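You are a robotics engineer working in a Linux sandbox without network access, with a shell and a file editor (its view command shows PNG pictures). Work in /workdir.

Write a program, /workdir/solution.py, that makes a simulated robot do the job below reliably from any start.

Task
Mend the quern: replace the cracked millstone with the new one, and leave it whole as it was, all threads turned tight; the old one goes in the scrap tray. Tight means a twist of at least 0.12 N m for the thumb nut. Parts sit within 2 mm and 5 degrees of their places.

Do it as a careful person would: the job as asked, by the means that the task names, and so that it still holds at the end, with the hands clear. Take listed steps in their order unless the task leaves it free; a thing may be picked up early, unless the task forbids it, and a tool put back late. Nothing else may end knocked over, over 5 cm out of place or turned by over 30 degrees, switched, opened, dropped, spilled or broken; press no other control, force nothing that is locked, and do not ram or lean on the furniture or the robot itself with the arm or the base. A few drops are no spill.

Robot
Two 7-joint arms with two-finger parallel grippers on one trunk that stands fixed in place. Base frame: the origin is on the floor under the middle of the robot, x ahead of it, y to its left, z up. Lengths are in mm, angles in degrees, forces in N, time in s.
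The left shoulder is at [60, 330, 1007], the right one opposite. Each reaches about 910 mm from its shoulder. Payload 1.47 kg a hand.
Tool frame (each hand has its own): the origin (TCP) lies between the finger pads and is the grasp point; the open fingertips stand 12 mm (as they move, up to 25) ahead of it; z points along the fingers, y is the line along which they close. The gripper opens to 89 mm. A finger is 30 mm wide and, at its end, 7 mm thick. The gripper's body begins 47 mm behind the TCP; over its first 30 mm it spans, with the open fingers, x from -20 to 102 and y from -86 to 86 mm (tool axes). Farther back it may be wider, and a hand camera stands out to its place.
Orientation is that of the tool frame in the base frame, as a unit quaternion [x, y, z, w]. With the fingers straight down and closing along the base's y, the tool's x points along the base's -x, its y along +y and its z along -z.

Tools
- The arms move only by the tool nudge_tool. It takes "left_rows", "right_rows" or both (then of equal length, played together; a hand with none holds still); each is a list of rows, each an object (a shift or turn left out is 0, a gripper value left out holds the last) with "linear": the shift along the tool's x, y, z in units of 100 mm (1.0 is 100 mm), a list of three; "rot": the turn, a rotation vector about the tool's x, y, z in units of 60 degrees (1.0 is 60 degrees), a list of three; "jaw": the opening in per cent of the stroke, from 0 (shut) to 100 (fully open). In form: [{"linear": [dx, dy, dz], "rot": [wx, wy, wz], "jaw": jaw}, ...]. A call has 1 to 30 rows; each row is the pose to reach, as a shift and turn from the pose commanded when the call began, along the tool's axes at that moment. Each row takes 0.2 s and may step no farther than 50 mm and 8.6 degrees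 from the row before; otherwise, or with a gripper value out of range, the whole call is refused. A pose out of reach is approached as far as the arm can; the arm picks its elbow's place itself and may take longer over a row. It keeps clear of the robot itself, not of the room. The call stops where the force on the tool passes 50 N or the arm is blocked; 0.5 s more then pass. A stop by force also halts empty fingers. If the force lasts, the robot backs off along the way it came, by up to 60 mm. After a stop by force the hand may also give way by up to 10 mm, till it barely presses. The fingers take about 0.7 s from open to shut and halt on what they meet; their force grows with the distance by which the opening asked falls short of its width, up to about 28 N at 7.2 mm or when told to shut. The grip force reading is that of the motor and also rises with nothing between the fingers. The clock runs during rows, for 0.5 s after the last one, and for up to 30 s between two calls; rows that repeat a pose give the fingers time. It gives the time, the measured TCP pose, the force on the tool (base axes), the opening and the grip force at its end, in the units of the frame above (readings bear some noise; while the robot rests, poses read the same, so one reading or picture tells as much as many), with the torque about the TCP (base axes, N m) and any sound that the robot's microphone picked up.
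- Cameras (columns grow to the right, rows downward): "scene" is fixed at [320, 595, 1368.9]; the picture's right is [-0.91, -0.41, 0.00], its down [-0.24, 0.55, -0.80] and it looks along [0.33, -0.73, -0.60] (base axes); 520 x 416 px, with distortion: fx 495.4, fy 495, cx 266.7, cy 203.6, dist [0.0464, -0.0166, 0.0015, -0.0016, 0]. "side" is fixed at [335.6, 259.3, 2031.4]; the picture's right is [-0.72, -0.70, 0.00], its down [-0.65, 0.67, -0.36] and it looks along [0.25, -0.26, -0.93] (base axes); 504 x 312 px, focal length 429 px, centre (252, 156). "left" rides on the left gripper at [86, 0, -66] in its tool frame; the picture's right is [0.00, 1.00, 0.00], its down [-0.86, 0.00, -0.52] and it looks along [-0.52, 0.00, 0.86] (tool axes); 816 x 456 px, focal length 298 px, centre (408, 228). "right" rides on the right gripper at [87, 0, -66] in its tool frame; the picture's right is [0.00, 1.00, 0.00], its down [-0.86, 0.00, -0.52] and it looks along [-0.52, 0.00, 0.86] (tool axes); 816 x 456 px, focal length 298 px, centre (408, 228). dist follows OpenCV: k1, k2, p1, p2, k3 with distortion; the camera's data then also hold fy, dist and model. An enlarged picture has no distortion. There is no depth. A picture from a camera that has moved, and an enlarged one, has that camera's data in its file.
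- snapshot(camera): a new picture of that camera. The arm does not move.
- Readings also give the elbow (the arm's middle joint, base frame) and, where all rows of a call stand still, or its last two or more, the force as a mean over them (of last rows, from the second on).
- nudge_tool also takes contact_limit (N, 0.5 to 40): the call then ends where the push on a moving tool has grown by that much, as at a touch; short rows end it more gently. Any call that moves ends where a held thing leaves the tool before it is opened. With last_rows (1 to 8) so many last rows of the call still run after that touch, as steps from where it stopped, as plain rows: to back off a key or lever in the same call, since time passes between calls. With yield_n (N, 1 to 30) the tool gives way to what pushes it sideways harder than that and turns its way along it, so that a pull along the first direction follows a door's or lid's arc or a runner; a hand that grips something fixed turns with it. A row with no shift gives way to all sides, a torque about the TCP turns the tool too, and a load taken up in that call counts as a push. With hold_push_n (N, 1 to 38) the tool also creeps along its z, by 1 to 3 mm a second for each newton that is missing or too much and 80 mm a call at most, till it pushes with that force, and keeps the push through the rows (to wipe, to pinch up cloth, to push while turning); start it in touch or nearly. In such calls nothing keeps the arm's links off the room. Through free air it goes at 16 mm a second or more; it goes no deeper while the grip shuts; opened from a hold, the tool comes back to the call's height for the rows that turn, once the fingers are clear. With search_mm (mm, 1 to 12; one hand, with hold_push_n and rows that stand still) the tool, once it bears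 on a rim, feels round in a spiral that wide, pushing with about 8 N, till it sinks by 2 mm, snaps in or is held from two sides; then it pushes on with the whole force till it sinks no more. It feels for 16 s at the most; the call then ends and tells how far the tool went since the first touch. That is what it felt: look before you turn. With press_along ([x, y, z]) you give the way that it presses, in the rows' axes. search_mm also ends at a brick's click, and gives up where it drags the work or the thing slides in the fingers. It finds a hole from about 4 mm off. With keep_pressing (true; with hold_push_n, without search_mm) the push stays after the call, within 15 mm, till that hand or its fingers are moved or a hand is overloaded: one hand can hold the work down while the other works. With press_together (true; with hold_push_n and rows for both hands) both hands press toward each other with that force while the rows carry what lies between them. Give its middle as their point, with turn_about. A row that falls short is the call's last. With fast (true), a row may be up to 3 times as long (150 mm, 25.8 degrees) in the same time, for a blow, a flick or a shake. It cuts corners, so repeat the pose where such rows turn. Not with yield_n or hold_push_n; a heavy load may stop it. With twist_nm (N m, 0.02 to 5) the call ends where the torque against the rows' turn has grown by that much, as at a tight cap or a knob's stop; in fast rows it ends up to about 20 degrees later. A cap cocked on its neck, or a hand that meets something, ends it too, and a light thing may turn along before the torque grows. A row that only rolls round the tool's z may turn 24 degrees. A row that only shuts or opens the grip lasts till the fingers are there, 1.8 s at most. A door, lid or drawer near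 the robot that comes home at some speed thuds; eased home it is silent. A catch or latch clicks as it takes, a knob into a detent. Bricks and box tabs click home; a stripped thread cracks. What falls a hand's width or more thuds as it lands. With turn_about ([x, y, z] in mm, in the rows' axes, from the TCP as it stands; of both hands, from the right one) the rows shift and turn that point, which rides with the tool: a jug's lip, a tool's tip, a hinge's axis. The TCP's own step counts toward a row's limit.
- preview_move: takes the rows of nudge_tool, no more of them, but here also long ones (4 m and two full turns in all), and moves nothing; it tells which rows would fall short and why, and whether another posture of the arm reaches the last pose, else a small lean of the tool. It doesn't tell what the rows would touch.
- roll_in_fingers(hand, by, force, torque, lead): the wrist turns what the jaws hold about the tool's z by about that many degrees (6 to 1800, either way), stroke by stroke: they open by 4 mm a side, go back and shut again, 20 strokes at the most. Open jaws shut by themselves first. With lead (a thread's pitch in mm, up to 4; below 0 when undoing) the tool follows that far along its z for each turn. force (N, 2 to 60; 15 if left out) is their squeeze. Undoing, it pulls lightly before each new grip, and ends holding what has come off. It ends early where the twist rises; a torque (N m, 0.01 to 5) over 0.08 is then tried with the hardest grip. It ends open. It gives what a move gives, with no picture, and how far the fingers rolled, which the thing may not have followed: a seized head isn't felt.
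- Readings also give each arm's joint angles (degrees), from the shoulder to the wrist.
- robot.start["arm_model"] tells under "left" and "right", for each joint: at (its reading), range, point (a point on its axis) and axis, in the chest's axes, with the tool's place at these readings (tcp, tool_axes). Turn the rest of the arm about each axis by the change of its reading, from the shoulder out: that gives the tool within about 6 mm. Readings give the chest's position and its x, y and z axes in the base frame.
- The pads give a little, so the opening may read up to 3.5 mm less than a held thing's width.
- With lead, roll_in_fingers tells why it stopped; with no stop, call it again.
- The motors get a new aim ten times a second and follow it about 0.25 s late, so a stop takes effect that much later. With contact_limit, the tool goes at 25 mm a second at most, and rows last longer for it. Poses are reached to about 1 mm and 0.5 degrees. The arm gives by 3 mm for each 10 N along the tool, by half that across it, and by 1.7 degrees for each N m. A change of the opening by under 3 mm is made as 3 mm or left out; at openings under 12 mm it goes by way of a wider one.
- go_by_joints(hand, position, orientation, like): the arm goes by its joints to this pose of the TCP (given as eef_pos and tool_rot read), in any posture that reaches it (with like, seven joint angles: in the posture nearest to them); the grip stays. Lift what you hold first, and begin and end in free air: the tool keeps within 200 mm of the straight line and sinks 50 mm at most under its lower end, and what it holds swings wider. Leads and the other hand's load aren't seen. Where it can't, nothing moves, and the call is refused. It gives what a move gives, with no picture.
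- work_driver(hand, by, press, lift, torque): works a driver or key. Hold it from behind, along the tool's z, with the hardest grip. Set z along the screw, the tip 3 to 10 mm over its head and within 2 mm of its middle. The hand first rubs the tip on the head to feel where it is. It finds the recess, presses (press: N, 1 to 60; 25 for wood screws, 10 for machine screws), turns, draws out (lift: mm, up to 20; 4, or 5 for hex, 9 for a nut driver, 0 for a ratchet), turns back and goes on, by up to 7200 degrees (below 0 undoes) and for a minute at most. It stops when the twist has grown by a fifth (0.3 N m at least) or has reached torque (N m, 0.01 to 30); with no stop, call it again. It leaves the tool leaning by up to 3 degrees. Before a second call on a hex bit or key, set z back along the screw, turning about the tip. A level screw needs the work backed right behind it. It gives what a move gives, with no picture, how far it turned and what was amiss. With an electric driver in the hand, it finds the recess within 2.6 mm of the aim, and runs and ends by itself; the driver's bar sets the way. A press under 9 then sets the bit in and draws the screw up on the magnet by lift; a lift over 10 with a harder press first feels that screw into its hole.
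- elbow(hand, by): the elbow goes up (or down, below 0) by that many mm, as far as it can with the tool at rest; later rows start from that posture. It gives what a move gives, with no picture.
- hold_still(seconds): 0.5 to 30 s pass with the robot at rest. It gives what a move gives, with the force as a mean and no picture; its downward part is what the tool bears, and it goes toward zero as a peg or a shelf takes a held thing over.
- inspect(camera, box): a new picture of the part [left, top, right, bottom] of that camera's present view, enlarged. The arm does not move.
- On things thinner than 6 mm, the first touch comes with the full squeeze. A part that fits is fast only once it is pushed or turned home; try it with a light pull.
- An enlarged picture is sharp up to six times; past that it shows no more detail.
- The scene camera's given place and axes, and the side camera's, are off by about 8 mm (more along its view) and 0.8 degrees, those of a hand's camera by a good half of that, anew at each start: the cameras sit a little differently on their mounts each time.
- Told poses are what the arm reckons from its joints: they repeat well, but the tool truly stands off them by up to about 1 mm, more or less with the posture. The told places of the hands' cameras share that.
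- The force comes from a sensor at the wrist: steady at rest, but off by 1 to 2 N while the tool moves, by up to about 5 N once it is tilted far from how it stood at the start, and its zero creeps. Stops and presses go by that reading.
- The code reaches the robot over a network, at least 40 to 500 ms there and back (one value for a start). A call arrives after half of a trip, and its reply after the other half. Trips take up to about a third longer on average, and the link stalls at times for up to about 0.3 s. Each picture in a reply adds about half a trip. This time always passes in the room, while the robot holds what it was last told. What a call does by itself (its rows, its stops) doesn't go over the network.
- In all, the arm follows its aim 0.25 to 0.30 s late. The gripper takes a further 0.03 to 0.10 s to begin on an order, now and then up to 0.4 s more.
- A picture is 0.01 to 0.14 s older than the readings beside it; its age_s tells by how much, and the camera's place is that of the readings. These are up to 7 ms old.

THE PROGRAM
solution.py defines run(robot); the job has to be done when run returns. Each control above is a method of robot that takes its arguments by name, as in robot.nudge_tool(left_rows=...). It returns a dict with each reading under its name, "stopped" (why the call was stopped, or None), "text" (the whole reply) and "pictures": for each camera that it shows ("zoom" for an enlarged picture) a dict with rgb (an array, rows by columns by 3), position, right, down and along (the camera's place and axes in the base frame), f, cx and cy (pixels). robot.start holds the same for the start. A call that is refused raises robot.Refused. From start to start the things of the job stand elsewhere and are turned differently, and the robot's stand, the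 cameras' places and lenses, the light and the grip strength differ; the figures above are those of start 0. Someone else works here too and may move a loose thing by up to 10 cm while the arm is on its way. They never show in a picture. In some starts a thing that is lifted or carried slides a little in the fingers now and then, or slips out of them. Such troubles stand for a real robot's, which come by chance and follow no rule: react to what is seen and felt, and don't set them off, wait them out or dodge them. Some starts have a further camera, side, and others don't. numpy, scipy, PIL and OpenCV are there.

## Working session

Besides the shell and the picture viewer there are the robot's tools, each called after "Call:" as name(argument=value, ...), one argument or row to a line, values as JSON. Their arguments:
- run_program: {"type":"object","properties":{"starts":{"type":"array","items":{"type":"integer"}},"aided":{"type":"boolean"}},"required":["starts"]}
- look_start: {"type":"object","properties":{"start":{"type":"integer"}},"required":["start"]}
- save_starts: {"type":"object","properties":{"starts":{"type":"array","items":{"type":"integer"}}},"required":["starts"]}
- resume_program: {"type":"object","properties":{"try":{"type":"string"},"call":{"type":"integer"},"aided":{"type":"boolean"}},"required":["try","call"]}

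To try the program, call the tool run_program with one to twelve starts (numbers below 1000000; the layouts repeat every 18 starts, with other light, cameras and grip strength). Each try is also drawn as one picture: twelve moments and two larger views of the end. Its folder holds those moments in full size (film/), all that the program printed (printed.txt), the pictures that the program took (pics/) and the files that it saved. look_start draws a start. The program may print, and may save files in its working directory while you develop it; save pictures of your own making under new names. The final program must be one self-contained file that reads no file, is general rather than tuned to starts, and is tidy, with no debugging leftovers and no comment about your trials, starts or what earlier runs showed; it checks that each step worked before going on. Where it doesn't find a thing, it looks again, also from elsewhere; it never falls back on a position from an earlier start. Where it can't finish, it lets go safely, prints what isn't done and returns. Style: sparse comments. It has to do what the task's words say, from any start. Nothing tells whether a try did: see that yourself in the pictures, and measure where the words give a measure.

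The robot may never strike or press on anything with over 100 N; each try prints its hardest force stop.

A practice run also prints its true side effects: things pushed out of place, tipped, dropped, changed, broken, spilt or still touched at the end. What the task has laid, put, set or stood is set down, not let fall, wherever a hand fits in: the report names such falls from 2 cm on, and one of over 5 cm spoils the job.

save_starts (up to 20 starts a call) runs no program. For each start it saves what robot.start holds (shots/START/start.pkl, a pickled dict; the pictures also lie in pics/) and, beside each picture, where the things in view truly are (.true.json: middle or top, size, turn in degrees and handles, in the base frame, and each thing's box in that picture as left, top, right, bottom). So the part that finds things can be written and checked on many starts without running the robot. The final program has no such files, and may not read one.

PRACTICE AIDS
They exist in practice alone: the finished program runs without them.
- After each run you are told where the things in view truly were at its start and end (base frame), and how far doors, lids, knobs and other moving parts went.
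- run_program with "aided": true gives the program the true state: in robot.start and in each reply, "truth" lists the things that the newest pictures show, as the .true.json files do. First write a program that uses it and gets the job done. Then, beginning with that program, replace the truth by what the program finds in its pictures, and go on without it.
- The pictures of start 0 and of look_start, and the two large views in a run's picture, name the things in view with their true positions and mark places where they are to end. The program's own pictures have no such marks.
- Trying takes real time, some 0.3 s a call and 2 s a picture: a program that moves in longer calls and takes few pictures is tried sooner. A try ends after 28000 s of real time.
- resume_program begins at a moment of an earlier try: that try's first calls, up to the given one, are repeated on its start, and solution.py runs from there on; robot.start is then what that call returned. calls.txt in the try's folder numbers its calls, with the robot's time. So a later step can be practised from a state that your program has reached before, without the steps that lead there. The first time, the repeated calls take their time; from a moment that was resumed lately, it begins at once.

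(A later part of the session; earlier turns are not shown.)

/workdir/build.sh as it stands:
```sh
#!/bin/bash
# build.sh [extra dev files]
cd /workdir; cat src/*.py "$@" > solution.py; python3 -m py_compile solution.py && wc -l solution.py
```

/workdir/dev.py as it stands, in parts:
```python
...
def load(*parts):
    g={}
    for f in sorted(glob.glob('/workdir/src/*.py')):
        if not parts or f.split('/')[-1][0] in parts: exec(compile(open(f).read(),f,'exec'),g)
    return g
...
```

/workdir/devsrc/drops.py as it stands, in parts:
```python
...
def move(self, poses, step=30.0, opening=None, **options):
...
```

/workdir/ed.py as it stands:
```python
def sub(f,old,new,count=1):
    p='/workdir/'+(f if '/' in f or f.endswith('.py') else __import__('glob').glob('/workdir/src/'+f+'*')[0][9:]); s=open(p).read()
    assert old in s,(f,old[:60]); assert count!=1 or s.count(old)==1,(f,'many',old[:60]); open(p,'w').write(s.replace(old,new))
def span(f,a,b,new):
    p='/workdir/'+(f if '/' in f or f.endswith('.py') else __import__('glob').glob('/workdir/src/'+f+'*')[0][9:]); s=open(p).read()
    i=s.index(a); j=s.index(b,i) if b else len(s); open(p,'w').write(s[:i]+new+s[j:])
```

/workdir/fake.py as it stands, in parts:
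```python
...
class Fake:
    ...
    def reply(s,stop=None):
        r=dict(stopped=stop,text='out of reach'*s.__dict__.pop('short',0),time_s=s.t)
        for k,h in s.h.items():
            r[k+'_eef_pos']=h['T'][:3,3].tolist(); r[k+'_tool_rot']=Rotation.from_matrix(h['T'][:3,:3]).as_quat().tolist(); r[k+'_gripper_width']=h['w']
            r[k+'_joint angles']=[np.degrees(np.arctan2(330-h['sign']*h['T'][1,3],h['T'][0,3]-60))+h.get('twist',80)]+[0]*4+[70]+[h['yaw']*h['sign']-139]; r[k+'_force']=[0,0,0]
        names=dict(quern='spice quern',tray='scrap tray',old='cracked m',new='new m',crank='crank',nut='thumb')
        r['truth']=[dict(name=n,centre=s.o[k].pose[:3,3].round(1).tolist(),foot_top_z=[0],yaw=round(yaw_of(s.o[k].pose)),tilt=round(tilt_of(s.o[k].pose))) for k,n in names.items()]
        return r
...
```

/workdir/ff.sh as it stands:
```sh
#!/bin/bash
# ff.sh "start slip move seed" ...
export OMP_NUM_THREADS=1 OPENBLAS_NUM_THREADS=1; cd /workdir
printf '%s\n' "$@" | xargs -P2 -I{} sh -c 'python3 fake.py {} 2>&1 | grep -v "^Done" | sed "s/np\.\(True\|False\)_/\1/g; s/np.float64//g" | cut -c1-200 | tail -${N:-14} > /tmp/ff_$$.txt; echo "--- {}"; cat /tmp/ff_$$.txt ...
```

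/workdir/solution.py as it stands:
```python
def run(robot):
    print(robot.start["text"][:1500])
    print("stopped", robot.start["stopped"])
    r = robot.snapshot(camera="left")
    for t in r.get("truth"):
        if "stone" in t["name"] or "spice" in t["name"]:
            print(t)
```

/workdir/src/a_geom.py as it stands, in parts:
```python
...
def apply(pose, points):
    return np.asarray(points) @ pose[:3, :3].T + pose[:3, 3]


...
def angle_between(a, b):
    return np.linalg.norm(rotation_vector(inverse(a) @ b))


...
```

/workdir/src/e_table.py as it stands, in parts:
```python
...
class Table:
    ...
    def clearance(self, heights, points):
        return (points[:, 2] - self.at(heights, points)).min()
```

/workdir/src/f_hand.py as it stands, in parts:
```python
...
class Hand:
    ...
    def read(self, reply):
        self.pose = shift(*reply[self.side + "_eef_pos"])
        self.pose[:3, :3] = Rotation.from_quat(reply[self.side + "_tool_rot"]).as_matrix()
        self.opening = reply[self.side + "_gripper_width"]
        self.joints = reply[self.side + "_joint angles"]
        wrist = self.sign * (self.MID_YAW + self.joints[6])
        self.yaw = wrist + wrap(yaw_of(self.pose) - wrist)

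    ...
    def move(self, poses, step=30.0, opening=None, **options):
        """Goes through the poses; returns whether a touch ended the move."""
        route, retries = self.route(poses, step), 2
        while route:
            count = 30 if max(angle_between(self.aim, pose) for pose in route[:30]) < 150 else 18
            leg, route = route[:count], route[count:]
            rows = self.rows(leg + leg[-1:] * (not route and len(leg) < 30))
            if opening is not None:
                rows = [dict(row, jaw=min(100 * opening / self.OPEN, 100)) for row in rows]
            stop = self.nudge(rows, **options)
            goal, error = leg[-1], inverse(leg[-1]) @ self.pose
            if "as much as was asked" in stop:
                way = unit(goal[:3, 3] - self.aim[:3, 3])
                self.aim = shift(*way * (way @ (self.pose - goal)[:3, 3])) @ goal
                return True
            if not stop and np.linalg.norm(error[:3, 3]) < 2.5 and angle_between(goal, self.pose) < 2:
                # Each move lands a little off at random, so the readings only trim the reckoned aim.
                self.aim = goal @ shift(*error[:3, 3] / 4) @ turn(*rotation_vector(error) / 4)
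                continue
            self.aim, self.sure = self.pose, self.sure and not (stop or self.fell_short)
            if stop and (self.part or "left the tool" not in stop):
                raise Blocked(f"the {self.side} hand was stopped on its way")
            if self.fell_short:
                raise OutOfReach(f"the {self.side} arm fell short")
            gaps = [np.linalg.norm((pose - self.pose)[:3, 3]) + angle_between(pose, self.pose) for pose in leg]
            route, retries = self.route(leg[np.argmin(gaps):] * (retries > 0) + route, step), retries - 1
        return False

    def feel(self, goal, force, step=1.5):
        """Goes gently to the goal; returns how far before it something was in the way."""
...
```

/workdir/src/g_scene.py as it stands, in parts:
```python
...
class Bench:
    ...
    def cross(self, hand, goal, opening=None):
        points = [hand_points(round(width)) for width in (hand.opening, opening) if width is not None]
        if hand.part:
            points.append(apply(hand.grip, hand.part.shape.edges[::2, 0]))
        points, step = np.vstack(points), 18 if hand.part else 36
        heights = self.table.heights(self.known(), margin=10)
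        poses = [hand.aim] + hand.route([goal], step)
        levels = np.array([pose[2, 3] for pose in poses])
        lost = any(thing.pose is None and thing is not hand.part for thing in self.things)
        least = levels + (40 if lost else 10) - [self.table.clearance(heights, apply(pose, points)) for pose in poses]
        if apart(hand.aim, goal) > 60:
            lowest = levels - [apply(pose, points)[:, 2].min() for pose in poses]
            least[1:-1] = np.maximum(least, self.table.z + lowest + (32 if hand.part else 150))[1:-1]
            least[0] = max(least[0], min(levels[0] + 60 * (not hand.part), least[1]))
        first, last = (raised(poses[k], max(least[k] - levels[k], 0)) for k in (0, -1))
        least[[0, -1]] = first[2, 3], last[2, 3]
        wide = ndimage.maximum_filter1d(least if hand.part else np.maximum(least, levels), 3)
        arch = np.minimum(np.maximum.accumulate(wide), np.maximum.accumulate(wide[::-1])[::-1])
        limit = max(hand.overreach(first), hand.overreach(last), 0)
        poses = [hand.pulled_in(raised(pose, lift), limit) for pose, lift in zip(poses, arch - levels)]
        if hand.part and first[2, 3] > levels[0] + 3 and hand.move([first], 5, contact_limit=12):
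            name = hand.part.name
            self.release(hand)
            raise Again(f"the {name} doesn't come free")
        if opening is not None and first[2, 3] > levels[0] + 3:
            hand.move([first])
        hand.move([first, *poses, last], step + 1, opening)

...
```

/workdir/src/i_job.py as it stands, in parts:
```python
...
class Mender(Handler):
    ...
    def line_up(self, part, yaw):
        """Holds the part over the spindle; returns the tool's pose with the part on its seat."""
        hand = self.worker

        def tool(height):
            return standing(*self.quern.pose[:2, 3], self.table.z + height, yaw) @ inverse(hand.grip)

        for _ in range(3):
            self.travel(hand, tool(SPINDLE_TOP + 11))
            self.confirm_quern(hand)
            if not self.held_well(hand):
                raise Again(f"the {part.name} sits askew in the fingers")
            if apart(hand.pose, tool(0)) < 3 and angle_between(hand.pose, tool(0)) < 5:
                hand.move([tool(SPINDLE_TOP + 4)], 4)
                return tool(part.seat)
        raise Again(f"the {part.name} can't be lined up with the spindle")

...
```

```bash
cd /workdir && python3 - <<'EOF'
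import re,glob
from collections import defaultdict
res=defaultdict(list)
for f in sorted(glob.glob('runs/0[01]*_start*/log.txt')):
    part=None
    for l in open(f):
        m=re.search(r'(pick|fetch|slide_on|line_up)\((?:right, |left, )?(new stone|cracked stone|crank|thumb nut)',l)
        if m: part=m.group(2)
        m=re.search(r'measure_grip -> None grip \(([-\d.]+) ([-\d.]+) ([-\d.]+) y([-\d.]+) t([\d.]+)\) sure (\w+)',l)
        if m: res[part].append((f[5:-8],float(m.group(1)),float(m.group(3)),float(m.group(5)),m.group(6)))
nom={'new stone':-25,'cracked stone':-25,'crank':-25,'thumb nut':-33.5}
for p,v in res.items():
    print(p,len(v))
    print('  ',[(a,x,z,t,s[0]) for a,x,z,t,s in v if p and (z<nom[p]-2.5 and t<25)][:40])
EOF
```

```text
thumb nut 127
   [('014_start209', -1.2, -37.7, 0.4, 'T'), ('016_start224', 0.5, -36.9, 0.4, 'T')]
crank 128
   [('010_start22', -25.4, -43.7, 0.0, 'T'), ('010_start22', -25.1, -42.8, 0.1, 'T'), ('010_start22', -25.2, -42.9, 0.3, 'T'), ('010_start22', -24.9, -42.9, 0.2, 'T'), ('010_start22', -25.4, -43.1, 0.2, 'T'), ('010_start22', -25.1, -42.7, 0.4, 'T'), ('010_start22', -25.7, -42.6, 0.4, 'T'), ('010_start22', -25.0, -43.0, 0.5, 'T'), ('011_start22', -25.0, -42.8, 0.5, 'T'), ('011_start22', 24.2, -42.4, 0.5, 'T'), ('011_start22', 24.2, -42.6, 0.3, 'T'), ('011_start22', 22.9, -42.6, 0.2, 'T'), ('011_start22', 24.8, -42.8, 0.2, 'T'), ('011_start22', 23.7, -42.1, 0.6, 'T'), ('013_start11', -1.3, -33.5, 0.1, 'T'), ('013_start11', -1.3, -33.5, 0.1, 'T'), ('013_start11', -1.2, -33.8, 0.1, 'T'), ('013_start11', -0.9, -34.1, 0.2, 'T'), ('013_start11', -0.6, -34.0, 0.0, 'T'), ('013_start11', -1.6, -34.4, 0.1, 'T'), ('013_start11', -1.0, -34.6, 0.1, 'T'), ('013_start11', -0.5, -34.8, 0.1, 'T'), ('013_start4', 0.8, -32.7, 11.3, 'T'),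 ('013_start5', 24.4, -42.7, 0.1, 'T'), ('013_start7', 0.6, -27.8, 0.5, 'T'), ('014_start207', 0.6, -27.6, 0.2, 'T')]
cracked stone 59
   [('013_start12', 0.6, -39.3, 0.4, 'T'), ('013_start9', 1.9, -40.4, 0.7, 'T'), ('018_start19', 9.3, -39.6, 0.5, 'T'), ('018_start24', -3.5, -29.3, 0.4, 'T'), ('018_start26', 0.6, -38.7, 1.0, 'T'), ('018_start34', 8.5, -32.0, 11.8, 'T')]
new stone 78
   [('010_start29', -1.0, -31.6, 14.8, 'T'), ('012_start17', -1.3, -27.8, 0.4, 'T'), ('013_start7', 3.2, -30.1, 14.3, 'T'), ('014_start205', 4.3, -27.6, 14.9, 'T'), ('018_start18', 0.3, -28.7, 0.5, 'T')]
```

```bash
cd /workdir && python3 - <<'EOF'
from ed import *
sub('g', '''        least = levels + (40 if lost else 10) - [self.table.clearance(heights, apply(pose, points)) for pose in poses]
''', '''        room = 40 if lost else 26 if hand.part else 10    # what is held may slide down in the fingers
        least = levels + room - [self.table.clearance(heights, apply(pose, points)) for pose in poses]
''')
sub('f', '''        self.joints = reply[self.side + "_joint angles"]
''', '''        self.force = np.linalg.norm(reply[self.side + "_force"])
        self.joints = reply[self.side + "_joint angles"]
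''')
sub('f', '''            self.aim, self.sure = self.pose, self.sure and not (stop or self.fell_short)
            if stop and (self.part or "left the tool" not in stop):
''', '''            blocked = self.force > 8 or (stop and (self.part or "left the tool" not in stop))
            self.aim, self.sure = self.pose, self.sure and not (blocked or self.fell_short)
            if blocked:
''')
sub('i', '''                hand.move([tool(SPINDLE_TOP + 4)], 4)
''', '''                hand.feel(tool(SPINDLE_TOP + 4), 5, step=4)
''')
EOF
./build.sh devsrc/debug.py; timeout 560 env N=12 ./ff.sh "4 0 0 0" "9 0.02 0.003 3" "1 0 0 0" "14 0.02 0.003 1" "7 0.03 0.003 2" "12 0.03 0.003 5" 2>&1 | tail -70 | cut -c1-220
```

```text
1694 solution.py
--- 4 0 0 0
VERDICT 4 OK {'new': True, 'crank': True, 'nut': True, 'old': True, 'yaw': (-0.0), 't': 605}
--- 1 0 0 0
VERDICT 1 OK {'new': True, 'crank': True, 'nut': True, 'old': True, 'yaw': (-0.1), 't': 520}
--- 14 0.02 0.003 1
   [340] SLIP crank
   [340] crank fell -62, tilt 180 -> 80
Trying again: the crank slipped out of the fingers.
VERDICT 14 OK {'new': True, 'crank': True, 'nut': True, 'old': True, 'yaw': (0.5), 't': 593}
--- 9 0.02 0.003 3
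   [78] MOVED new
   [287] SLIP new
   [287] new fell 15, tilt 0 -> 0
Trying again: the new stone slipped out of the fingers.
   [364] SLIP crank
   [364] crank fell 16, tilt 0 -> 0
Trying again: the crank slipped out of the fingers.
   [407] SLIP crank
   [407] crank fell 35, tilt 0 -> 0
Trying again: the crank slipped out of the fingers.
VERDICT 9 OK {'new': True, 'crank': True, 'nut': True, 'old': True, 'yaw': (-0.0), 't': 633}
--- 7 0.03 0.003 2
   [340] SLIP new
   [340] new fell 35, tilt 0 -> 0
Trying again: the new stone slipped out of the fingers.
   [365] MOVED crank
Trying again: the crank isn't where it was.
VERDICT 7 OK {'new': True, 'crank': True, 'nut': True, 'old': True, 'yaw': (-0.0), 't': 645}
--- 12 0.03 0.003 5
Trying again: the crank doesn't go on.
   [485] SLIP crank
   [485] crank fell 35, tilt 0 -> 0
Trying again: the crank slipped out of the fingers.
   [554] SLIP nut
   [554] nut fell 35, tilt 0 -> 0
Trying again: the thumb nut slipped out of the fingers.
   [595] SLIP nut
   [595] nut fell 35, tilt 0 -> 0
Trying again: the thumb nut slipped out of the fingers.
   [607] MOVED nut
VERDICT 12 OK {'new': True, 'crank': True, 'nut': True, 'old': True, 'yaw': (0.3), 't': 779}
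```

```bash
cd /workdir && python3 - <<'EOF'
# how large does the force read at rest in free air, and on moves that missed their pose?
import re,glob
import numpy as np
F=[]
for f in sorted(glob.glob('runs/01[2-8]_start*/log.txt')):
    for l in open(f):
        m=re.search(r' move\(.*-> False at \(([-\d.]+) ([-\d.]+) ([-\d.]+) y([-\d.]+) t([\d.]+)\) w([\d.]+) F\[([-\d]+), ([-\d]+), ([-\d]+)\]',l)
        if m:
            v=np.linalg.norm([int(m.group(k)) for k in (7,8,9)])
            F.append(v)
            if v>4.5: print(f[5:-8], l.strip()[:200])
print(len(F), np.percentile(F,[50,90,99,99.9]))
EOF
```

```text
012_start15 473.4 #138    move(right, [(502.6 -54.0 854.4 y-75.3 t179.8)], 2, contact_limit=5) -> False at (502.6 -53.8 856.3 y-75.5 t179.8) w33.9 F[-2, -1, 4] j[-3, 22, 38, -61]
013_start11 549.7 #145    move(right, [(512.6 -32.0 853.9 y-79.9 t179.9)], 2, None, contact_limit=5) -> False at (513.1 -31.9 855.8 y-79.9 t179.9) w34.0 F[-1, -2, 4] j[12, 23, 24, -59]
013_start9 535.9 #176    move(right, [(515.7 -41.0 854.8 y-97.0 t179.8)], 2, None, contact_limit=5) -> False at (515.8 -40.9 856.2 y-96.6 t179.9) w34.0 F[-2, -1, 4] j[39, 21, -7, -53]
017_start217 458.7 #23      move(right, [(763.4 -86.0 769.7 y-152.3 t125.0)], 3, contact_limit=5) -> False at (764.2 -85.8 771.9 y-152.4 t124.2) w42.5 F[-5, -3, 4] j[-2, 61, 27, 96, 3, -27, -31]
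018_start34 887.3 #269    move(right, [(583.2 -41.5 853.1 y105.9 t179.7)], 2, None, contact_limit=5) -> False at (584.1 -41.7 855.7 y105.9 t179.6) w33.1 F[-2, -2, 12] j[35, 31, -8, 94, 5, 55, 100]
5250 [0.         1.41421356 2.44948974 4.32995064]
```

```bash
cd /workdir && python3 - <<'EOF'
from ed import *
sub('f', '''            if "as much as was asked" in stop:
''', '''            missed = np.linalg.norm(error[:3, 3]) > 2.5 or angle_between(goal, self.pose) > 2
            pressing = missed and self.force > 8
            if "as much as was asked" in stop or (pressing and "contact_limit" in options):
''')
sub('f', '''            if not stop and np.linalg.norm(error[:3, 3]) < 2.5 and angle_between(goal, self.pose) < 2:
''', '''            if not (stop or missed):
''')
sub('f', '''            blocked = self.force > 8 or (stop and''', '''            blocked = pressing or (stop and''')
EOF
sed -n '/def move/,/def feel/p' src/f_hand.py; ./build.sh devsrc/debug.py; timeout 500 env N=12 ./ff.sh "4 0 0 0" "12 0.03 0.003 5" 2>&1 | tail -30 | cut -c1-220; grep -n -B22 "doesn't go on" runs/f12_5/log.txt | cut -c1-200 | head -40; ./build.sh
```

```text
    def move(self, poses, step=30.0, opening=None, **options):
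        """Goes through the poses; returns whether a touch ended the move."""
        route, retries = self.route(poses, step), 2
        while route:
            count = 30 if max(angle_between(self.aim, pose) for pose in route[:30]) < 150 else 18
            leg, route = route[:count], route[count:]
            rows = self.rows(leg + leg[-1:] * (not route and len(leg) < 30))
            if opening is not None:
                rows = [dict(row, jaw=min(100 * opening / self.OPEN, 100)) for row in rows]
            stop = self.nudge(rows, **options)
            goal, error = leg[-1], inverse(leg[-1]) @ self.pose
            missed = np.linalg.norm(error[:3, 3]) > 2.5 or angle_between(goal, self.pose) > 2
            pressing = missed and self.force > 8
            if "as much as was asked" in stop or (pressing and "contact_limit" in options):
                way = unit(goal[:3, 3] - self.aim[:3, 3])
                self.aim = shift(*way * (way @ (self.pose - goal)[:3, 3])) @ goal
                return True
            if not (stop or missed):
                # Each move lands a little off at random, so the readings only trim the reckoned aim.
                self.aim = goal @ shift(*error[:3, 3] / 4) @ turn(*rotation_vector(error) / 4)
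                continue
            blocked = pressing or (stop and (self.part or "left the tool" not in stop))
            self.aim, self.sure = self.pose, self.sure and not (blocked or self.fell_short)
            if blocked:
                raise Blocked(f"the {self.side} hand was stopped on its way")
            if self.fell_short:
                raise OutOfReach(f"the {self.side} arm fell short")
            gaps = [np.linalg.norm((pose - self.pose)[:3, 3]) + angle_between(pose, self.pose) for pose in leg]
            route, retries = self.route(leg[np.argmin(gaps):] * (retries > 0) + route, step), retries - 1
        return False

    def feel(self, goal, force, step=1.5):
1696 solution.py
--- 4 0 0 0
VERDICT 4 OK {'new': True, 'crank': True, 'nut': True, 'old': True, 'yaw': (-0.0), 't': 605}
--- 12 0.03 0.003 5
Trying again: the crank doesn't go on.
   [485] SLIP crank
   [485] crank fell 35, tilt 0 -> 0
Trying again: the crank slipped out of the fingers.
   [554] SLIP nut
   [554] nut fell 35, tilt 0 -> 0
Trying again: the thumb nut slipped out of the fingers.
   [595] SLIP nut
   [595] nut fell 35, tilt 0 -> 0
Trying again: the thumb nut slipped out of the fingers.
   [607] MOVED nut
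VERDICT 12 OK {'new': True, 'crank': True, 'nut': True, 'old': True, 'yaw': (0.3), 't': 779}
560- 456.8 #203     match [view54] (541.5 20.3 874.8 y-72.4 t0.6) 0.83
561- 456.8 #203     match [view54] (541.5 20.3 874.8 y-72.4 t0.6) 0.83
562- 456.8 #203     match [view54] (541.5 20.2 874.8 y-72.4 t0.5) 0.83
563- 456.8 #203     match [view54] (541.5 20.3 874.8 y-72.4 t0.6) 0.83
564- 456.8 #203     match [view54] (541.2 21.3 874.3 y-73.3 t13.6) 0.46
565- 456.8 #203     match [view54] (542.4 19.5 867.3 y-73.3 t20.5) 0.28
566- 456.8 #203     match [view54] (541.5 20.0 874.7 y-72.4 t0.0) 0.82
567- 456.8 #203     measure_grip -> None grip (-0.4 -0.0 -19.4 y0.1 t0.1) sure True part (541.5 20.0 874.7 y-72.4 t0.0) T[@457 [541.6, 19.8, 874.9] foot 0 y-72 t0]
568- 456.8 #203    confirm(view54, quern)
569- 456.8 #203     match [view54] (542.0 19.9 739.7 y-72.9 t0.1) 0.76
570- 456.8 #203     confirm -> None (542.0 19.9 739.8 y-72.9 t0.0) T[@457 [542.0, 20.0, 740.0] foot 0 y-73 t0]
571- 458.9 #204     move(right, [(542.2 19.5 872.3 y-72.5 t179.9)], 4, contact_limit=5) -> False at (542.3 19.9 871.9 y-72.5 t179.9) w32.2 F[0, 0, 0] j[36, 0, 0, 0, 0, 70, -66] 
572- 458.9 #204    feel(right, (542.2 19.5 872.3 y-72.5 t179.9), 5, step=4) -> 0.00 at (542.3 19.9 871.9 y-72.5 t179.9) w32.2 F[0, 0, 0] j[36, 0, 0, 0, 0, 70, -66] 
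573- 458.9 #204    line_up -> (542.2 19.5 849.3 y-72.5 t179.9) 
574- 462.4 #205       stop: the force on the tool changed by as much as was asked
575- 462.4 #205    move(right, [(542.2 19.5 847.3 y-72.5 t179.9)], 2, contact_limit=5) -> True at (542.4 19.6 854.3 y-72.5 t179.9) w32.2 F[0, 0, 0] j[36, 0, 0, 0, 0, 70, -66] 
576- 464.1 #206       stop: the force on the tool changed by as much as was asked
577- 464.1 #206    move(right, [(542.2 19.5 847.3 y-72.5 t179.9)], 2, contact_limit=5) -> True at (542.4 19.6 854.3 y-72.5 t179.9) w32.2 F[0, 0, 0] j[36, 0, 0, 0, 0, 70, -66] 
578- 464.1 #206   feel(right, (542.2 19.5 847.3 y-72.5 t179.9), 5, step=2) -> 7.02 at (542.4 19.6 854.3 y-72.5 t179.9) w32.2 F[0, 0, 0] j[36, 0, 0, 0, 0, 70, -66] 
579- 468.4 #207   press(right, [row of 3], 9, search_mm=3) ->  at (542.0 19.8 854.3 y-72.5 t179.9) w32.2 F[0, 0, 0] j[36, 0, 0, 0, 0, 70, -66] 
580- 472.7 #208   press(right, [row of 3], 9, search_mm=3) ->  at (542.0 19.8 854.3 y-72.5 t179.9) w32.2 F[0, 0, 0] j[36, 0, 0, 0, 0, 70, -66] 
581- 477.0 #209   press(right, [row of 3], 9, search_mm=3) ->  at (542.0 19.8 854.3 y-72.5 t179.9) w32.2 F[0, 0, 0] j[36, 0, 0, 0, 0, 70, -66] 
582: 477.0 #209   !! Again the crank doesn't go on 
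1568 solution.py
```

```bash
cd /workdir && grep -n "confirm(view5[0-9], new\|confirm(view4[0-9], new" -A3 runs/f12_5/log.txt | grep "confirm ->" | cut -c1-200 | tail -4; sed -n '/def nudge_tool/,/def roll_in/p' fake.py | grep -n "hex\|60" | head; grep -n "60)" fake.py | head -5; md5sum solution.py; awk 'length > 120' solution.py | wc -l
```

```text
416- 365.9 #155       confirm -> None (657.9 198.2 747.5 y106.5 t0.1) T[@366 [658.0, 198.1, 747.9] foot 0 y-73 t0]
460- 391.8 #168    confirm -> None (542.2 19.7 805.8 y106.9 t0.5) T[@392 [542.0, 20.0, 805.9] foot 0 y-73 t0]
473- 401.0 #171    confirm -> None (541.8 20.3 805.8 y107.2 t0.4) T[@401 [542.0, 20.0, 805.9] foot 0 y-73 t0]
535- 441.0 #194    confirm -> None (542.1 20.2 806.1 y107.6 t0.1) T[@441 [542.0, 20.0, 805.9] foot 0 y-73 t0]
18:                if what and not(B[2,3]>=h['T'][2,3]-.7 and what in('hex','seat','thread','spindle') and (not contact_limit or d[2,3]<0)) and not (was and d[2,3]<0):
28:                n=s.rng.choice(['new','tray','nut','crank']); o=s.o[n]; P=shift(*s.rng.uniform(-60,60,2))@o.pose
29:                if o.pose[2,3]<760 and all(x['held'] is not o for x in s.h.values()) and not s.hits(apply(raised(P,9 if n!='tray' else 1),o.pts),[n]) and not(n=='tray' and s.o['old'].pose[2,3]<750):
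65:            O('old',stone_shape(Shape()),Q@shift(z=66),[(140,100,60)]),O('new',stone_shape(Shape()),at('new millstone',748),[(215,200,180)]),
79:            r[k+'_joint angles']=[np.degrees(np.arctan2(330-h['sign']*h['T'][1,3],h['T'][0,3]-60))+h.get('twist',80)]+[0]*4+[70]+[h['yaw']*h['sign']-139]; r[k+'_force']=[0,0,0]
107:                if st and z<98 and (apart(pose,Q)>.6 or abs(wrap(yaw_of(pose)-yaw_of(st[0].pose),60))>4): return 'hex'
141:            P=standing(*o.pose[:2,3]+s.rng.normal(0,35,2),775,s.rng.uniform(0,360))@turn(y=s.rng.choice([0,0,90,180]))@turn(z=s.rng.uniform(0,360))
162:            P=shift(*about)@shift(*np.array(r.get('linear',[0,0,0]))*100)@turn(*np.array(r.get('rot',[0,0,0]))*60)@shift(*-np.array(about)); d=inverse(last)@P; last=P
cafd31631a0f70c9e346dfabdea1cb6a  solution.py
0
```

Call:
run_program(
  starts=[248,249,250,251,252,253,254,255],
)

```text
start 248: the program ran to its end; ended at 933 s after 219 calls; force stops 0; side effects: none; picture: runs/026_start248/film.png
truly, at the start (base frame, mm): spice quern middle [585.0, -54.0, 794.0], turned -73.0 degrees; new millstone middle [600.0, 156.0, 764.0], turned -175.0 degrees; quern crank middle [591.0, -74.0, 851.0], turned -73.0 degrees; thumb nut middle [585.0, -54.0, 851.0], turned -73.0 degrees; cracked millstone middle [585.0, -54.0, 822.0], turned -73.0 degrees; quern scrap top [614.0, -255.0, 744.0], turned -77.0 degrees; quern parts board middle [600.0, 218.0, 744.0], turned -52.0 degrees
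truly, at the end (base frame, mm): spice quern middle [585.0, -54.0, 794.0], turned -73.0 degrees; new millstone middle [585.0, -54.0, 822.0], turned 107.0 degrees; quern crank middle [592.0, -75.0, 851.0], turned -73.0 degrees; thumb nut middle [585.0, -54.0, 851.0], turned -117.0 degrees; cracked millstone middle [613.0, -251.0, 760.0], turned -73.0 degrees; quern scrap top [614.0, -255.0, 744.0], turned -77.0 degrees; cherry jar middle [540.0, -440.0, 777.0], turned -103.0 degrees; scrap tray middle [614.0, -255.0, 753.0], turned -77.0 degrees; quern parts board middle [600.0, 218.0, 744.0], turned -52.0 degrees
Done: take off the thumb nut.
Done: take off the crank.
Done: put the cracked stone in the scrap tray.
Done: fit the new stone.
Done: fit the crank.
Done: screw the thumb nut tight.
Done: see that the cracked stone is still in the tray.

start 249: the program ran to its end; ended at 721 s after 192 calls; force stops 0; side effects: none; picture: runs/026_start249/film.png
truly, at the start (base frame, mm): spice quern middle [501.0, -53.0, 794.0], turned -75.0 degrees; new millstone middle [511.0, 144.0, 764.0], turned -128.0 degrees; quern crank middle [507.0, -74.0, 851.0], turned -75.0 degrees; thumb nut middle [501.0, -53.0, 851.0], turned -75.0 degrees; cracked millstone middle [501.0, -53.0, 822.0], turned -75.0 degrees; quern scrap top [533.0, -224.0, 744.0], turned -81.0 degrees; scrap tray middle [533.0, -224.0, 753.0], turned -81.0 degrees; cherry jar middle [490.0, -440.0, 777.0], turned -103.0 degrees; quern parts board middle [555.0, 166.0, 744.0], turned -98.0 degrees
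truly, at the end (base frame, mm): spice quern middle [501.0, -53.0, 794.0], turned -76.0 degrees; new millstone middle [501.0, -52.0, 822.0], turned -76.0 degrees; quern crank middle [507.0, -73.0, 851.0], turned -75.0 degrees; thumb nut middle [501.0, -53.0, 851.0], turned 91.0 degrees; cracked millstone middle [532.0, -221.0, 760.0], turned -75.0 degrees; quern scrap top [533.0, -224.0, 744.0], turned -81.0 degrees; cherry jar middle [490.0, -440.0, 777.0], turned -103.0 degrees; scrap tray middle [533.0, -224.0, 753.0], turned -81.0 degrees; quern parts board middle [555.0, 166.0, 744.0], turned -98.0 degrees
Done: take off the thumb nut.
Done: take off the crank.
Done: put the cracked stone in the scrap tray.
Done: fit the new stone.
Done: fit the crank.
Done: screw the thumb nut tight.
Done: see that the cracked stone is still in the tray.

start 250: the program ran to its end; ended at 794 s after 194 calls; force stops 0; side effects: none; picture: runs/026_start250/film.png
truly, at the start (base frame, mm): spice quern middle [585.0, -43.0, 794.0], turned -87.0 degrees; new millstone middle [552.0, 116.0, 764.0], turned 166.0 degrees; quern crank middle [587.0, -65.0, 851.0], turned -87.0 degrees; thumb nut middle [585.0, -43.0, 851.0], turned -87.0 degrees; cracked millstone middle [585.0, -43.0, 822.0], turned -87.0 degrees; quern scrap top [526.0, -214.0, 744.0], turned -88.0 degrees; scrap tray middle [526.0, -214.0, 753.0], turned -88.0 degrees; quern parts board middle [563.0, 169.0, 744.0], turned -66.0 degrees; cherry jar middle [490.0, -440.0, 777.0], turned -103.0 degrees
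truly, at the end (base frame, mm): spice quern middle [585.0, -44.0, 794.0], turned -87.0 degrees; new millstone middle [585.0, -44.0, 822.0], turned 94.0 degrees; quern crank middle [586.0, -66.0, 851.0], turned -86.0 degrees; thumb nut middle [585.0, -44.0, 851.0], turned 154.0 degrees; cracked millstone middle [527.0, -211.0, 760.0], turned -87.0 degrees; quern scrap top [526.0, -214.0, 744.0], turned -88.0 degrees; cherry jar middle [490.0, -440.0, 777.0], turned -103.0 degrees; scrap tray middle [526.0, -214.0, 753.0], turned -88.0 degrees; quern parts board middle [563.0, 169.0, 744.0], turned -66.0 degrees
Done: take off the thumb nut.
Done: take off the crank.
Done: put the cracked stone in the scrap tray.
Done: fit the new stone.
Done: fit the crank.
Done: screw the thumb nut tight.
Done: see that the cracked stone is still in the tray.

start 251: the program ran to its end; ended at 770 s after 198 calls; force stops 0; side effects: none; picture: runs/026_start251/film.png
truly, at the start (base frame, mm): spice quern middle [660.0, -3.0, 794.0], turned -105.0 degrees; new millstone middle [672.0, 203.0, 764.0], turned 154.0 degrees; quern crank middle [655.0, -24.0, 851.0], turned -105.0 degrees; thumb nut middle [660.0, -3.0, 851.0], turned -105.0 degrees; cracked millstone middle [660.0, -3.0, 822.0], turned -105.0 degrees; quern scrap top [692.0, -213.0, 744.0], turned -83.0 degrees; cherry jar middle [590.0, -390.0, 777.0], turned -103.0 degrees; scrap tray middle [692.0, -213.0, 753.0], turned -83.0 degrees
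truly, at the end (base frame, mm): spice quern middle [660.0, -3.0, 794.0], turned -105.0 degrees; new millstone middle [660.0, -3.0, 822.0], turned 75.0 degrees; quern crank middle [655.0, -24.0, 851.0], turned -105.0 degrees; thumb nut middle [660.0, -3.0, 851.0], turned 104.0 degrees; cracked millstone middle [692.0, -210.0, 760.0], turned -105.0 degrees; quern scrap top [692.0, -213.0, 744.0], turned -83.0 degrees; cherry jar middle [590.0, -390.0, 777.0], turned -103.0 degrees; quern parts board middle [667.0, 247.0, 744.0], turned -110.0 degrees; scrap tray middle [692.0, -213.0, 753.0], turned -83.0 degrees
Done: take off the thumb nut.
Done: take off the crank.
Done: put the cracked stone in the scrap tray.
Done: fit the new stone.
Done: fit the crank.
Done: screw the thumb nut tight.
Done: see that the cracked stone is still in the tray.

start 252: the program ran to its end; ended at 846 s after 210 calls; force stops 0; side effects: none; picture: runs/026_start252/film.png
truly, at the start (base frame, mm): spice quern middle [602.0, -42.0, 794.0], turned -123.0 degrees; new millstone middle [625.0, 224.0, 764.0], turned -32.0 degrees; quern crank middle [590.0, -60.0, 851.0], turned -123.0 degrees; thumb nut middle [602.0, -42.0, 851.0], turned -123.0 degrees; cracked millstone middle [602.0, -42.0, 822.0], turned -123.0 degrees; quern scrap top [669.0, -261.0, 744.0], turned -86.0 degrees; scrap tray middle [669.0, -261.0, 753.0], turned -86.0 degrees; cherry jar middle [590.0, -440.0, 777.0], turned -103.0 degrees
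truly, at the end (base frame, mm): spice quern middle [602.0, -42.0, 794.0], turned -123.0 degrees; new millstone middle [602.0, -42.0, 822.0], turned 57.0 degrees; quern crank middle [590.0, -60.0, 851.0], turned -123.0 degrees; thumb nut middle [602.0, -42.0, 851.0], turned 113.0 degrees; cracked millstone middle [669.0, -260.0, 760.0], turned -122.0 degrees; quern scrap top [669.0, -261.0, 744.0], turned -86.0 degrees; cherry jar middle [590.0, -440.0, 777.0], turned -103.0 degrees; scrap tray middle [669.0, -261.0, 753.0], turned -86.0 degrees
Done: take off the thumb nut.
Done: take off the crank.
Done: put the cracked stone in the scrap tray.
Done: fit the new stone.
Done: fit the crank.
Done: screw the thumb nut tight.
Done: see that the cracked stone is still in the tray.

start 253: the program ran to its end; ended at 808 s after 207 calls; force stops 0; side effects: none; picture: runs/026_start253/film.png
truly, at the start (base frame, mm): spice quern middle [573.0, 54.0, 794.0], turned -69.0 degrees; new millstone middle [576.0, 294.0, 764.0], turned -165.0 degrees; quern crank middle [581.0, 33.0, 851.0], turned -69.0 degrees; thumb nut middle [573.0, 54.0, 851.0], turned -69.0 degrees; cracked millstone middle [573.0, 54.0, 822.0], turned -69.0 degrees; quern scrap top [580.0, -135.0, 744.0], turned -97.0 degrees; scrap tray middle [580.0, -135.0, 753.0], turned -97.0 degrees; cherry jar middle [540.0, -340.0, 777.0], turned -103.0 degrees; quern parts board middle [633.0, 286.0, 744.0], turned -102.0 degrees
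truly, at the end (base frame, mm): spice quern middle [573.0, 54.0, 794.0], turned -69.0 degrees; new millstone middle [573.0, 53.0, 822.0], turned 111.0 degrees; quern crank middle [580.0, 34.0, 851.0], turned -69.0 degrees; thumb nut middle [573.0, 54.0, 851.0], turned 71.0 degrees; cracked millstone middle [580.0, -135.0, 760.0], turned -70.0 degrees; quern scrap top [580.0, -135.0, 744.0], turned -97.0 degrees; cherry jar middle [540.0, -340.0, 777.0], turned -103.0 degrees; quern parts board middle [633.0, 286.0, 744.0], turned -102.0 degrees; scrap tray middle [580.0, -135.0, 753.0], turned -97.0 degrees
Done: take off the thumb nut.
Done: take off the crank.
Done: put the cracked stone in the scrap tray.
Done: fit the new stone.
Done: fit the crank.
Done: screw the thumb nut tight.
Done: see that the cracked stone is still in the tray.

start 254: the program ran to its end; ended at 767 s after 217 calls; force stops 0; side effects: none; picture: runs/026_start254/film.png
truly, at the start (base frame, mm): spice quern middle [685.0, -100.0, 794.0], turned -68.0 degrees; new millstone middle [589.0, 202.0, 764.0], turned -102.0 degrees; quern crank middle [693.0, -120.0, 851.0], turned -68.0 degrees; thumb nut middle [685.0, -100.0, 851.0], turned -68.0 degrees; cracked millstone middle [685.0, -100.0, 822.0], turned -68.0 degrees; quern scrap top [623.0, -291.0, 744.0], turned -102.0 degrees; scrap tray middle [623.0, -291.0, 753.0], turned -102.0 degrees; cherry jar middle [540.0, -490.0, 777.0], turned -103.0 degrees
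truly, at the end (base frame, mm): spice quern middle [685.0, -100.0, 794.0], turned -68.0 degrees; new millstone middle [684.0, -100.0, 822.0], turned -68.0 degrees; quern crank middle [693.0, -120.0, 851.0], turned -68.0 degrees; thumb nut middle [685.0, -100.0, 851.0], turned -44.0 degrees; cracked millstone middle [624.0, -291.0, 760.0], turned -68.0 degrees; quern scrap top [623.0, -291.0, 744.0], turned -102.0 degrees; cherry jar middle [540.0, -490.0, 777.0], turned -103.0 degrees; scrap tray middle [623.0, -291.0, 753.0], turned -102.0 degrees
Done: take off the thumb nut.
Done: take off the crank.
Done: put the cracked stone in the scrap tray.
Trying again: the new stone isn't where it was.
Done: fit the new stone.
Done: fit the crank.
Done: screw the thumb nut tight.
Done: see that the cracked stone is still in the tray.

start 255: the program ran to its end; ended at 1285 s after 319 calls; force stops 0; side effects: none; picture: runs/026_start255/film.png
truly, at the start (base frame, mm): spice quern middle [682.0, -50.0, 794.0], turned -94.0 degrees; new millstone middle [610.0, 122.0, 764.0], turned 74.0 degrees; quern crank middle [681.0, -72.0, 851.0], turned -94.0 degrees; thumb nut middle [682.0, -50.0, 851.0], turned -94.0 degrees; cracked millstone middle [682.0, -50.0, 822.0], turned -94.0 degrees; quern scrap top [645.0, -244.0, 744.0], turned -106.0 degrees; quern parts board middle [593.0, 183.0, 744.0], turned -107.0 degrees; scrap tray middle [645.0, -244.0, 753.0], turned -106.0 degrees; cherry jar middle [590.0, -440.0, 777.0], turned -103.0 degrees
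truly, at the end (base frame, mm): spice quern middle [682.0, -50.0, 794.0], turned -94.0 degrees; new millstone middle [682.0, -50.0, 822.0], turned 86.0 degrees; quern crank middle [680.0, -71.0, 851.0], turned -94.0 degrees; thumb nut middle [682.0, -50.0, 851.0], turned 136.0 degrees; cracked millstone middle [647.0, -240.0, 760.0], turned -94.0 degrees; quern scrap top [645.0, -244.0, 744.0], turned -106.0 degrees; cherry jar middle [590.0, -440.0, 777.0], turned -103.0 degrees; quern parts board middle [593.0, 183.0, 744.0], turned -107.0 degrees; scrap tray middle [645.0, -244.0, 753.0], turned -106.0 degrees
Done: take off the thumb nut.
Done: take off the crank.
Done: put the cracked stone in the scrap tray.
Trying again: the new stone slipped out of the fingers.
Trying again: the new stone isn't where it was.
Trying again: the new stone isn't where it was.
Done: fit the new stone.
Done: fit the crank.
Done: screw the thumb nut tight.
Done: see that the cracked stone is still in the tray.
```

```bash
cd /workdir; for s in 248 250 252 253 255; do echo $s $(awk '/roll_in/{printf "#%s %.0fs(%.0f) ", $1, $2, $2-p} {p=$2}' runs/026_start$s/calls.txt); done; ls runs/026_start255/pics | grep png | tr '\n' ' '
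```

```text
248 #75 369s(74) #82 448s(66) #89 524s(63) #200 832s(64) #208 908s(61)
250 #53 237s(74) #60 317s(67) #67 393s(63) #175 690s(64) #183 767s(61)
252 #72 322s(74) #79 400s(67) #86 478s(67) #192 751s(64) #199 823s(61)
253 #54 237s(73) #61 315s(65) #68 380s(52) #189 702s(64) #196 784s(69)
255 #53 221s(74) #60 298s(66) #67 359s(51) #300 1190s(65) #308 1263s(60)
000_left.png 000_right.png 000_scene.png 000_side.png 007_zoom.png 009_zoom.png 012_zoom.png 015_zoom.png 018_zoom.png 029_zoom.png 032_zoom.png 035_zoom.png 038_zoom.png 041_zoom.png 047_right.png 049_right.png 052_right.png 054_zoom.png 057_zoom.png 061_zoom.png 063_zoom.png 068_zoom.png 077_zoom.png 085_zoom.png 093_zoom.png 100_zoom.png 108_zoom.png 116_zoom.png 123_right.png 125_zoom.png 132_zoom.png 136_zoom.png 146_right.png 148_right.png 150_right.png 152_zoom.png 154_zoom.png 158_zoom.png 160_zoom.png 164_zoom.png 166_zoom.png 170_right.png 173_right.png 176_right.png 180_zoom.png 183_zoom.png 187_zoom.png 189_zoom.png 193_zoom.png 195_zoom.png 199_right.png 202_right.png 204_right.png 208_zoom.png 210_zoom.png 214_zoom.png 216_zoom.png 220_zoom.png 222_zoom.png 226_zoom.png 229_right.png 231_right.png 233_right.png 235_zoom.png 238_zoom.png 242_zoom.png 245_right.png 247_right.png 249_right.png 251_zoom.png 253_zoom.png 257_zoom.png 259_zoom.png 262_zoom.png 271_zoom.png 279_zoom.png 281_zoom.png 284_zoom.png 291_zoom.png 298_zoom.png 300_zoom.png 304_zoom.png 310_zoom.png 316_zoom.png 320_zoom.png 327_zoom.png 337_zoom.png 346_zoom.png 354_zoom.png 359_zoom.png 
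```

View /workdir/runs/026_start255/film.png

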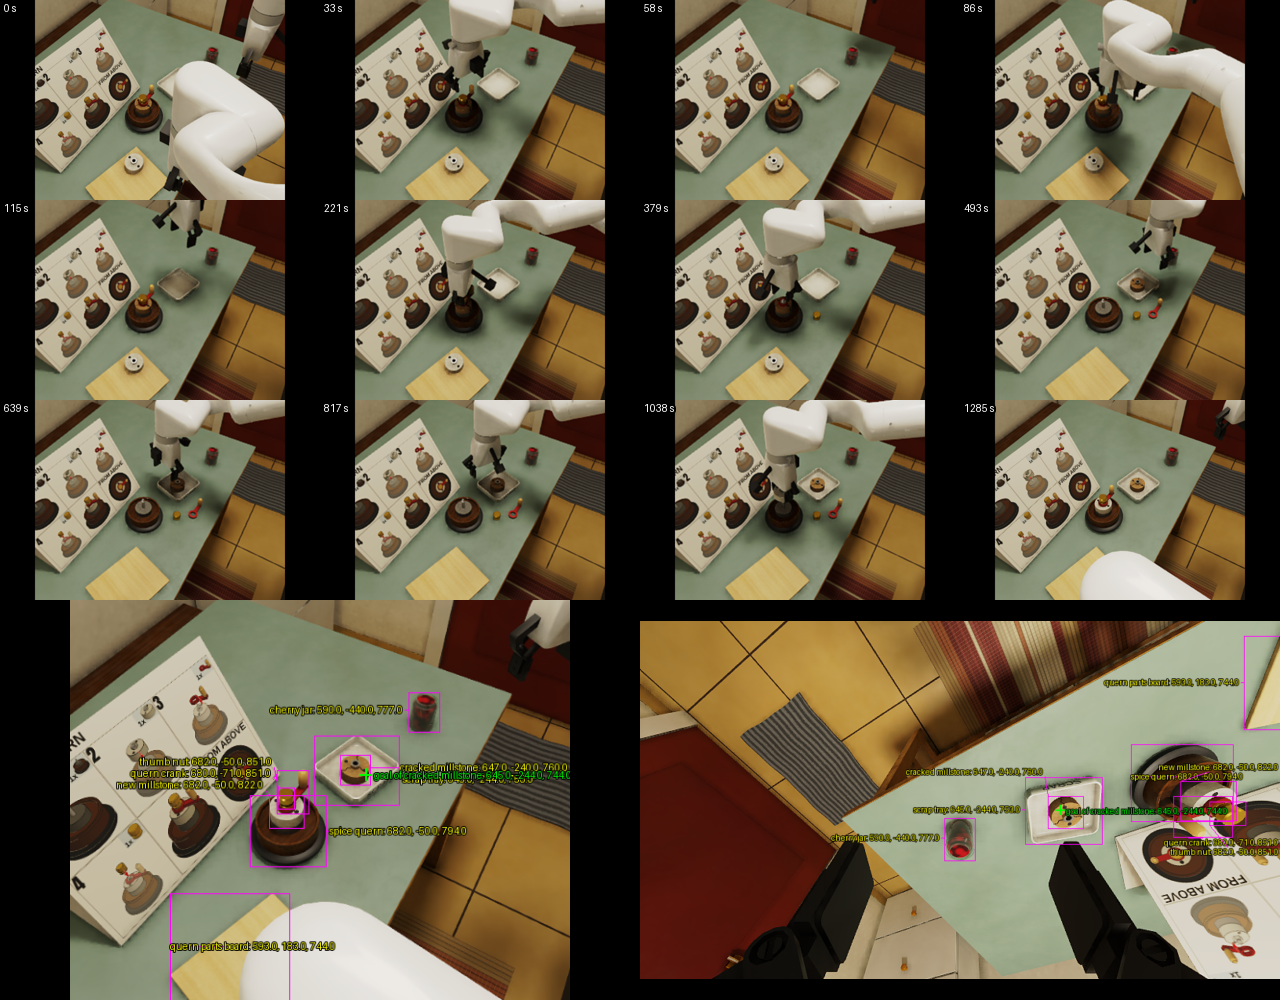

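```bash
cd /workdir && cat > sheet.py <<'EOF'
import cv2, numpy as np, glob, json, sys
run,cols,w,*ns=sys.argv[1:]; cols=int(cols); w=int(w)
ims=[]
for n in ns:
    f=glob.glob(f'/workdir/runs/{run}/pics/{int(n):03d}_*.png')[0]
    im=cv2.resize(cv2.imread(f),(w,w*456//816),interpolation=cv2.INTER_AREA)
    j=json.load(open(f[:-3]+'json'))
    cv2.putText(im,f"{n} {np.round(j['position']).astype(int)}",(5,16),0,0.5,(0,255,255),1); ims.append(im)
while len(ims)%cols: ims.append(ims[0]*0)
cv2.imwrite('/workdir/v/a.png',np.vstack([np.hstack(ims[k:k+cols]) for k in range(0,len(ims),cols)]))
EOF
python3 sheet.py 026_start255 4 400 146 148 150 152 158 164 170 173 176 180 187 193 199 202 204 208 214 220 222 226 235 238 242 251 253 257 259 262
```

```text
(no output)
```

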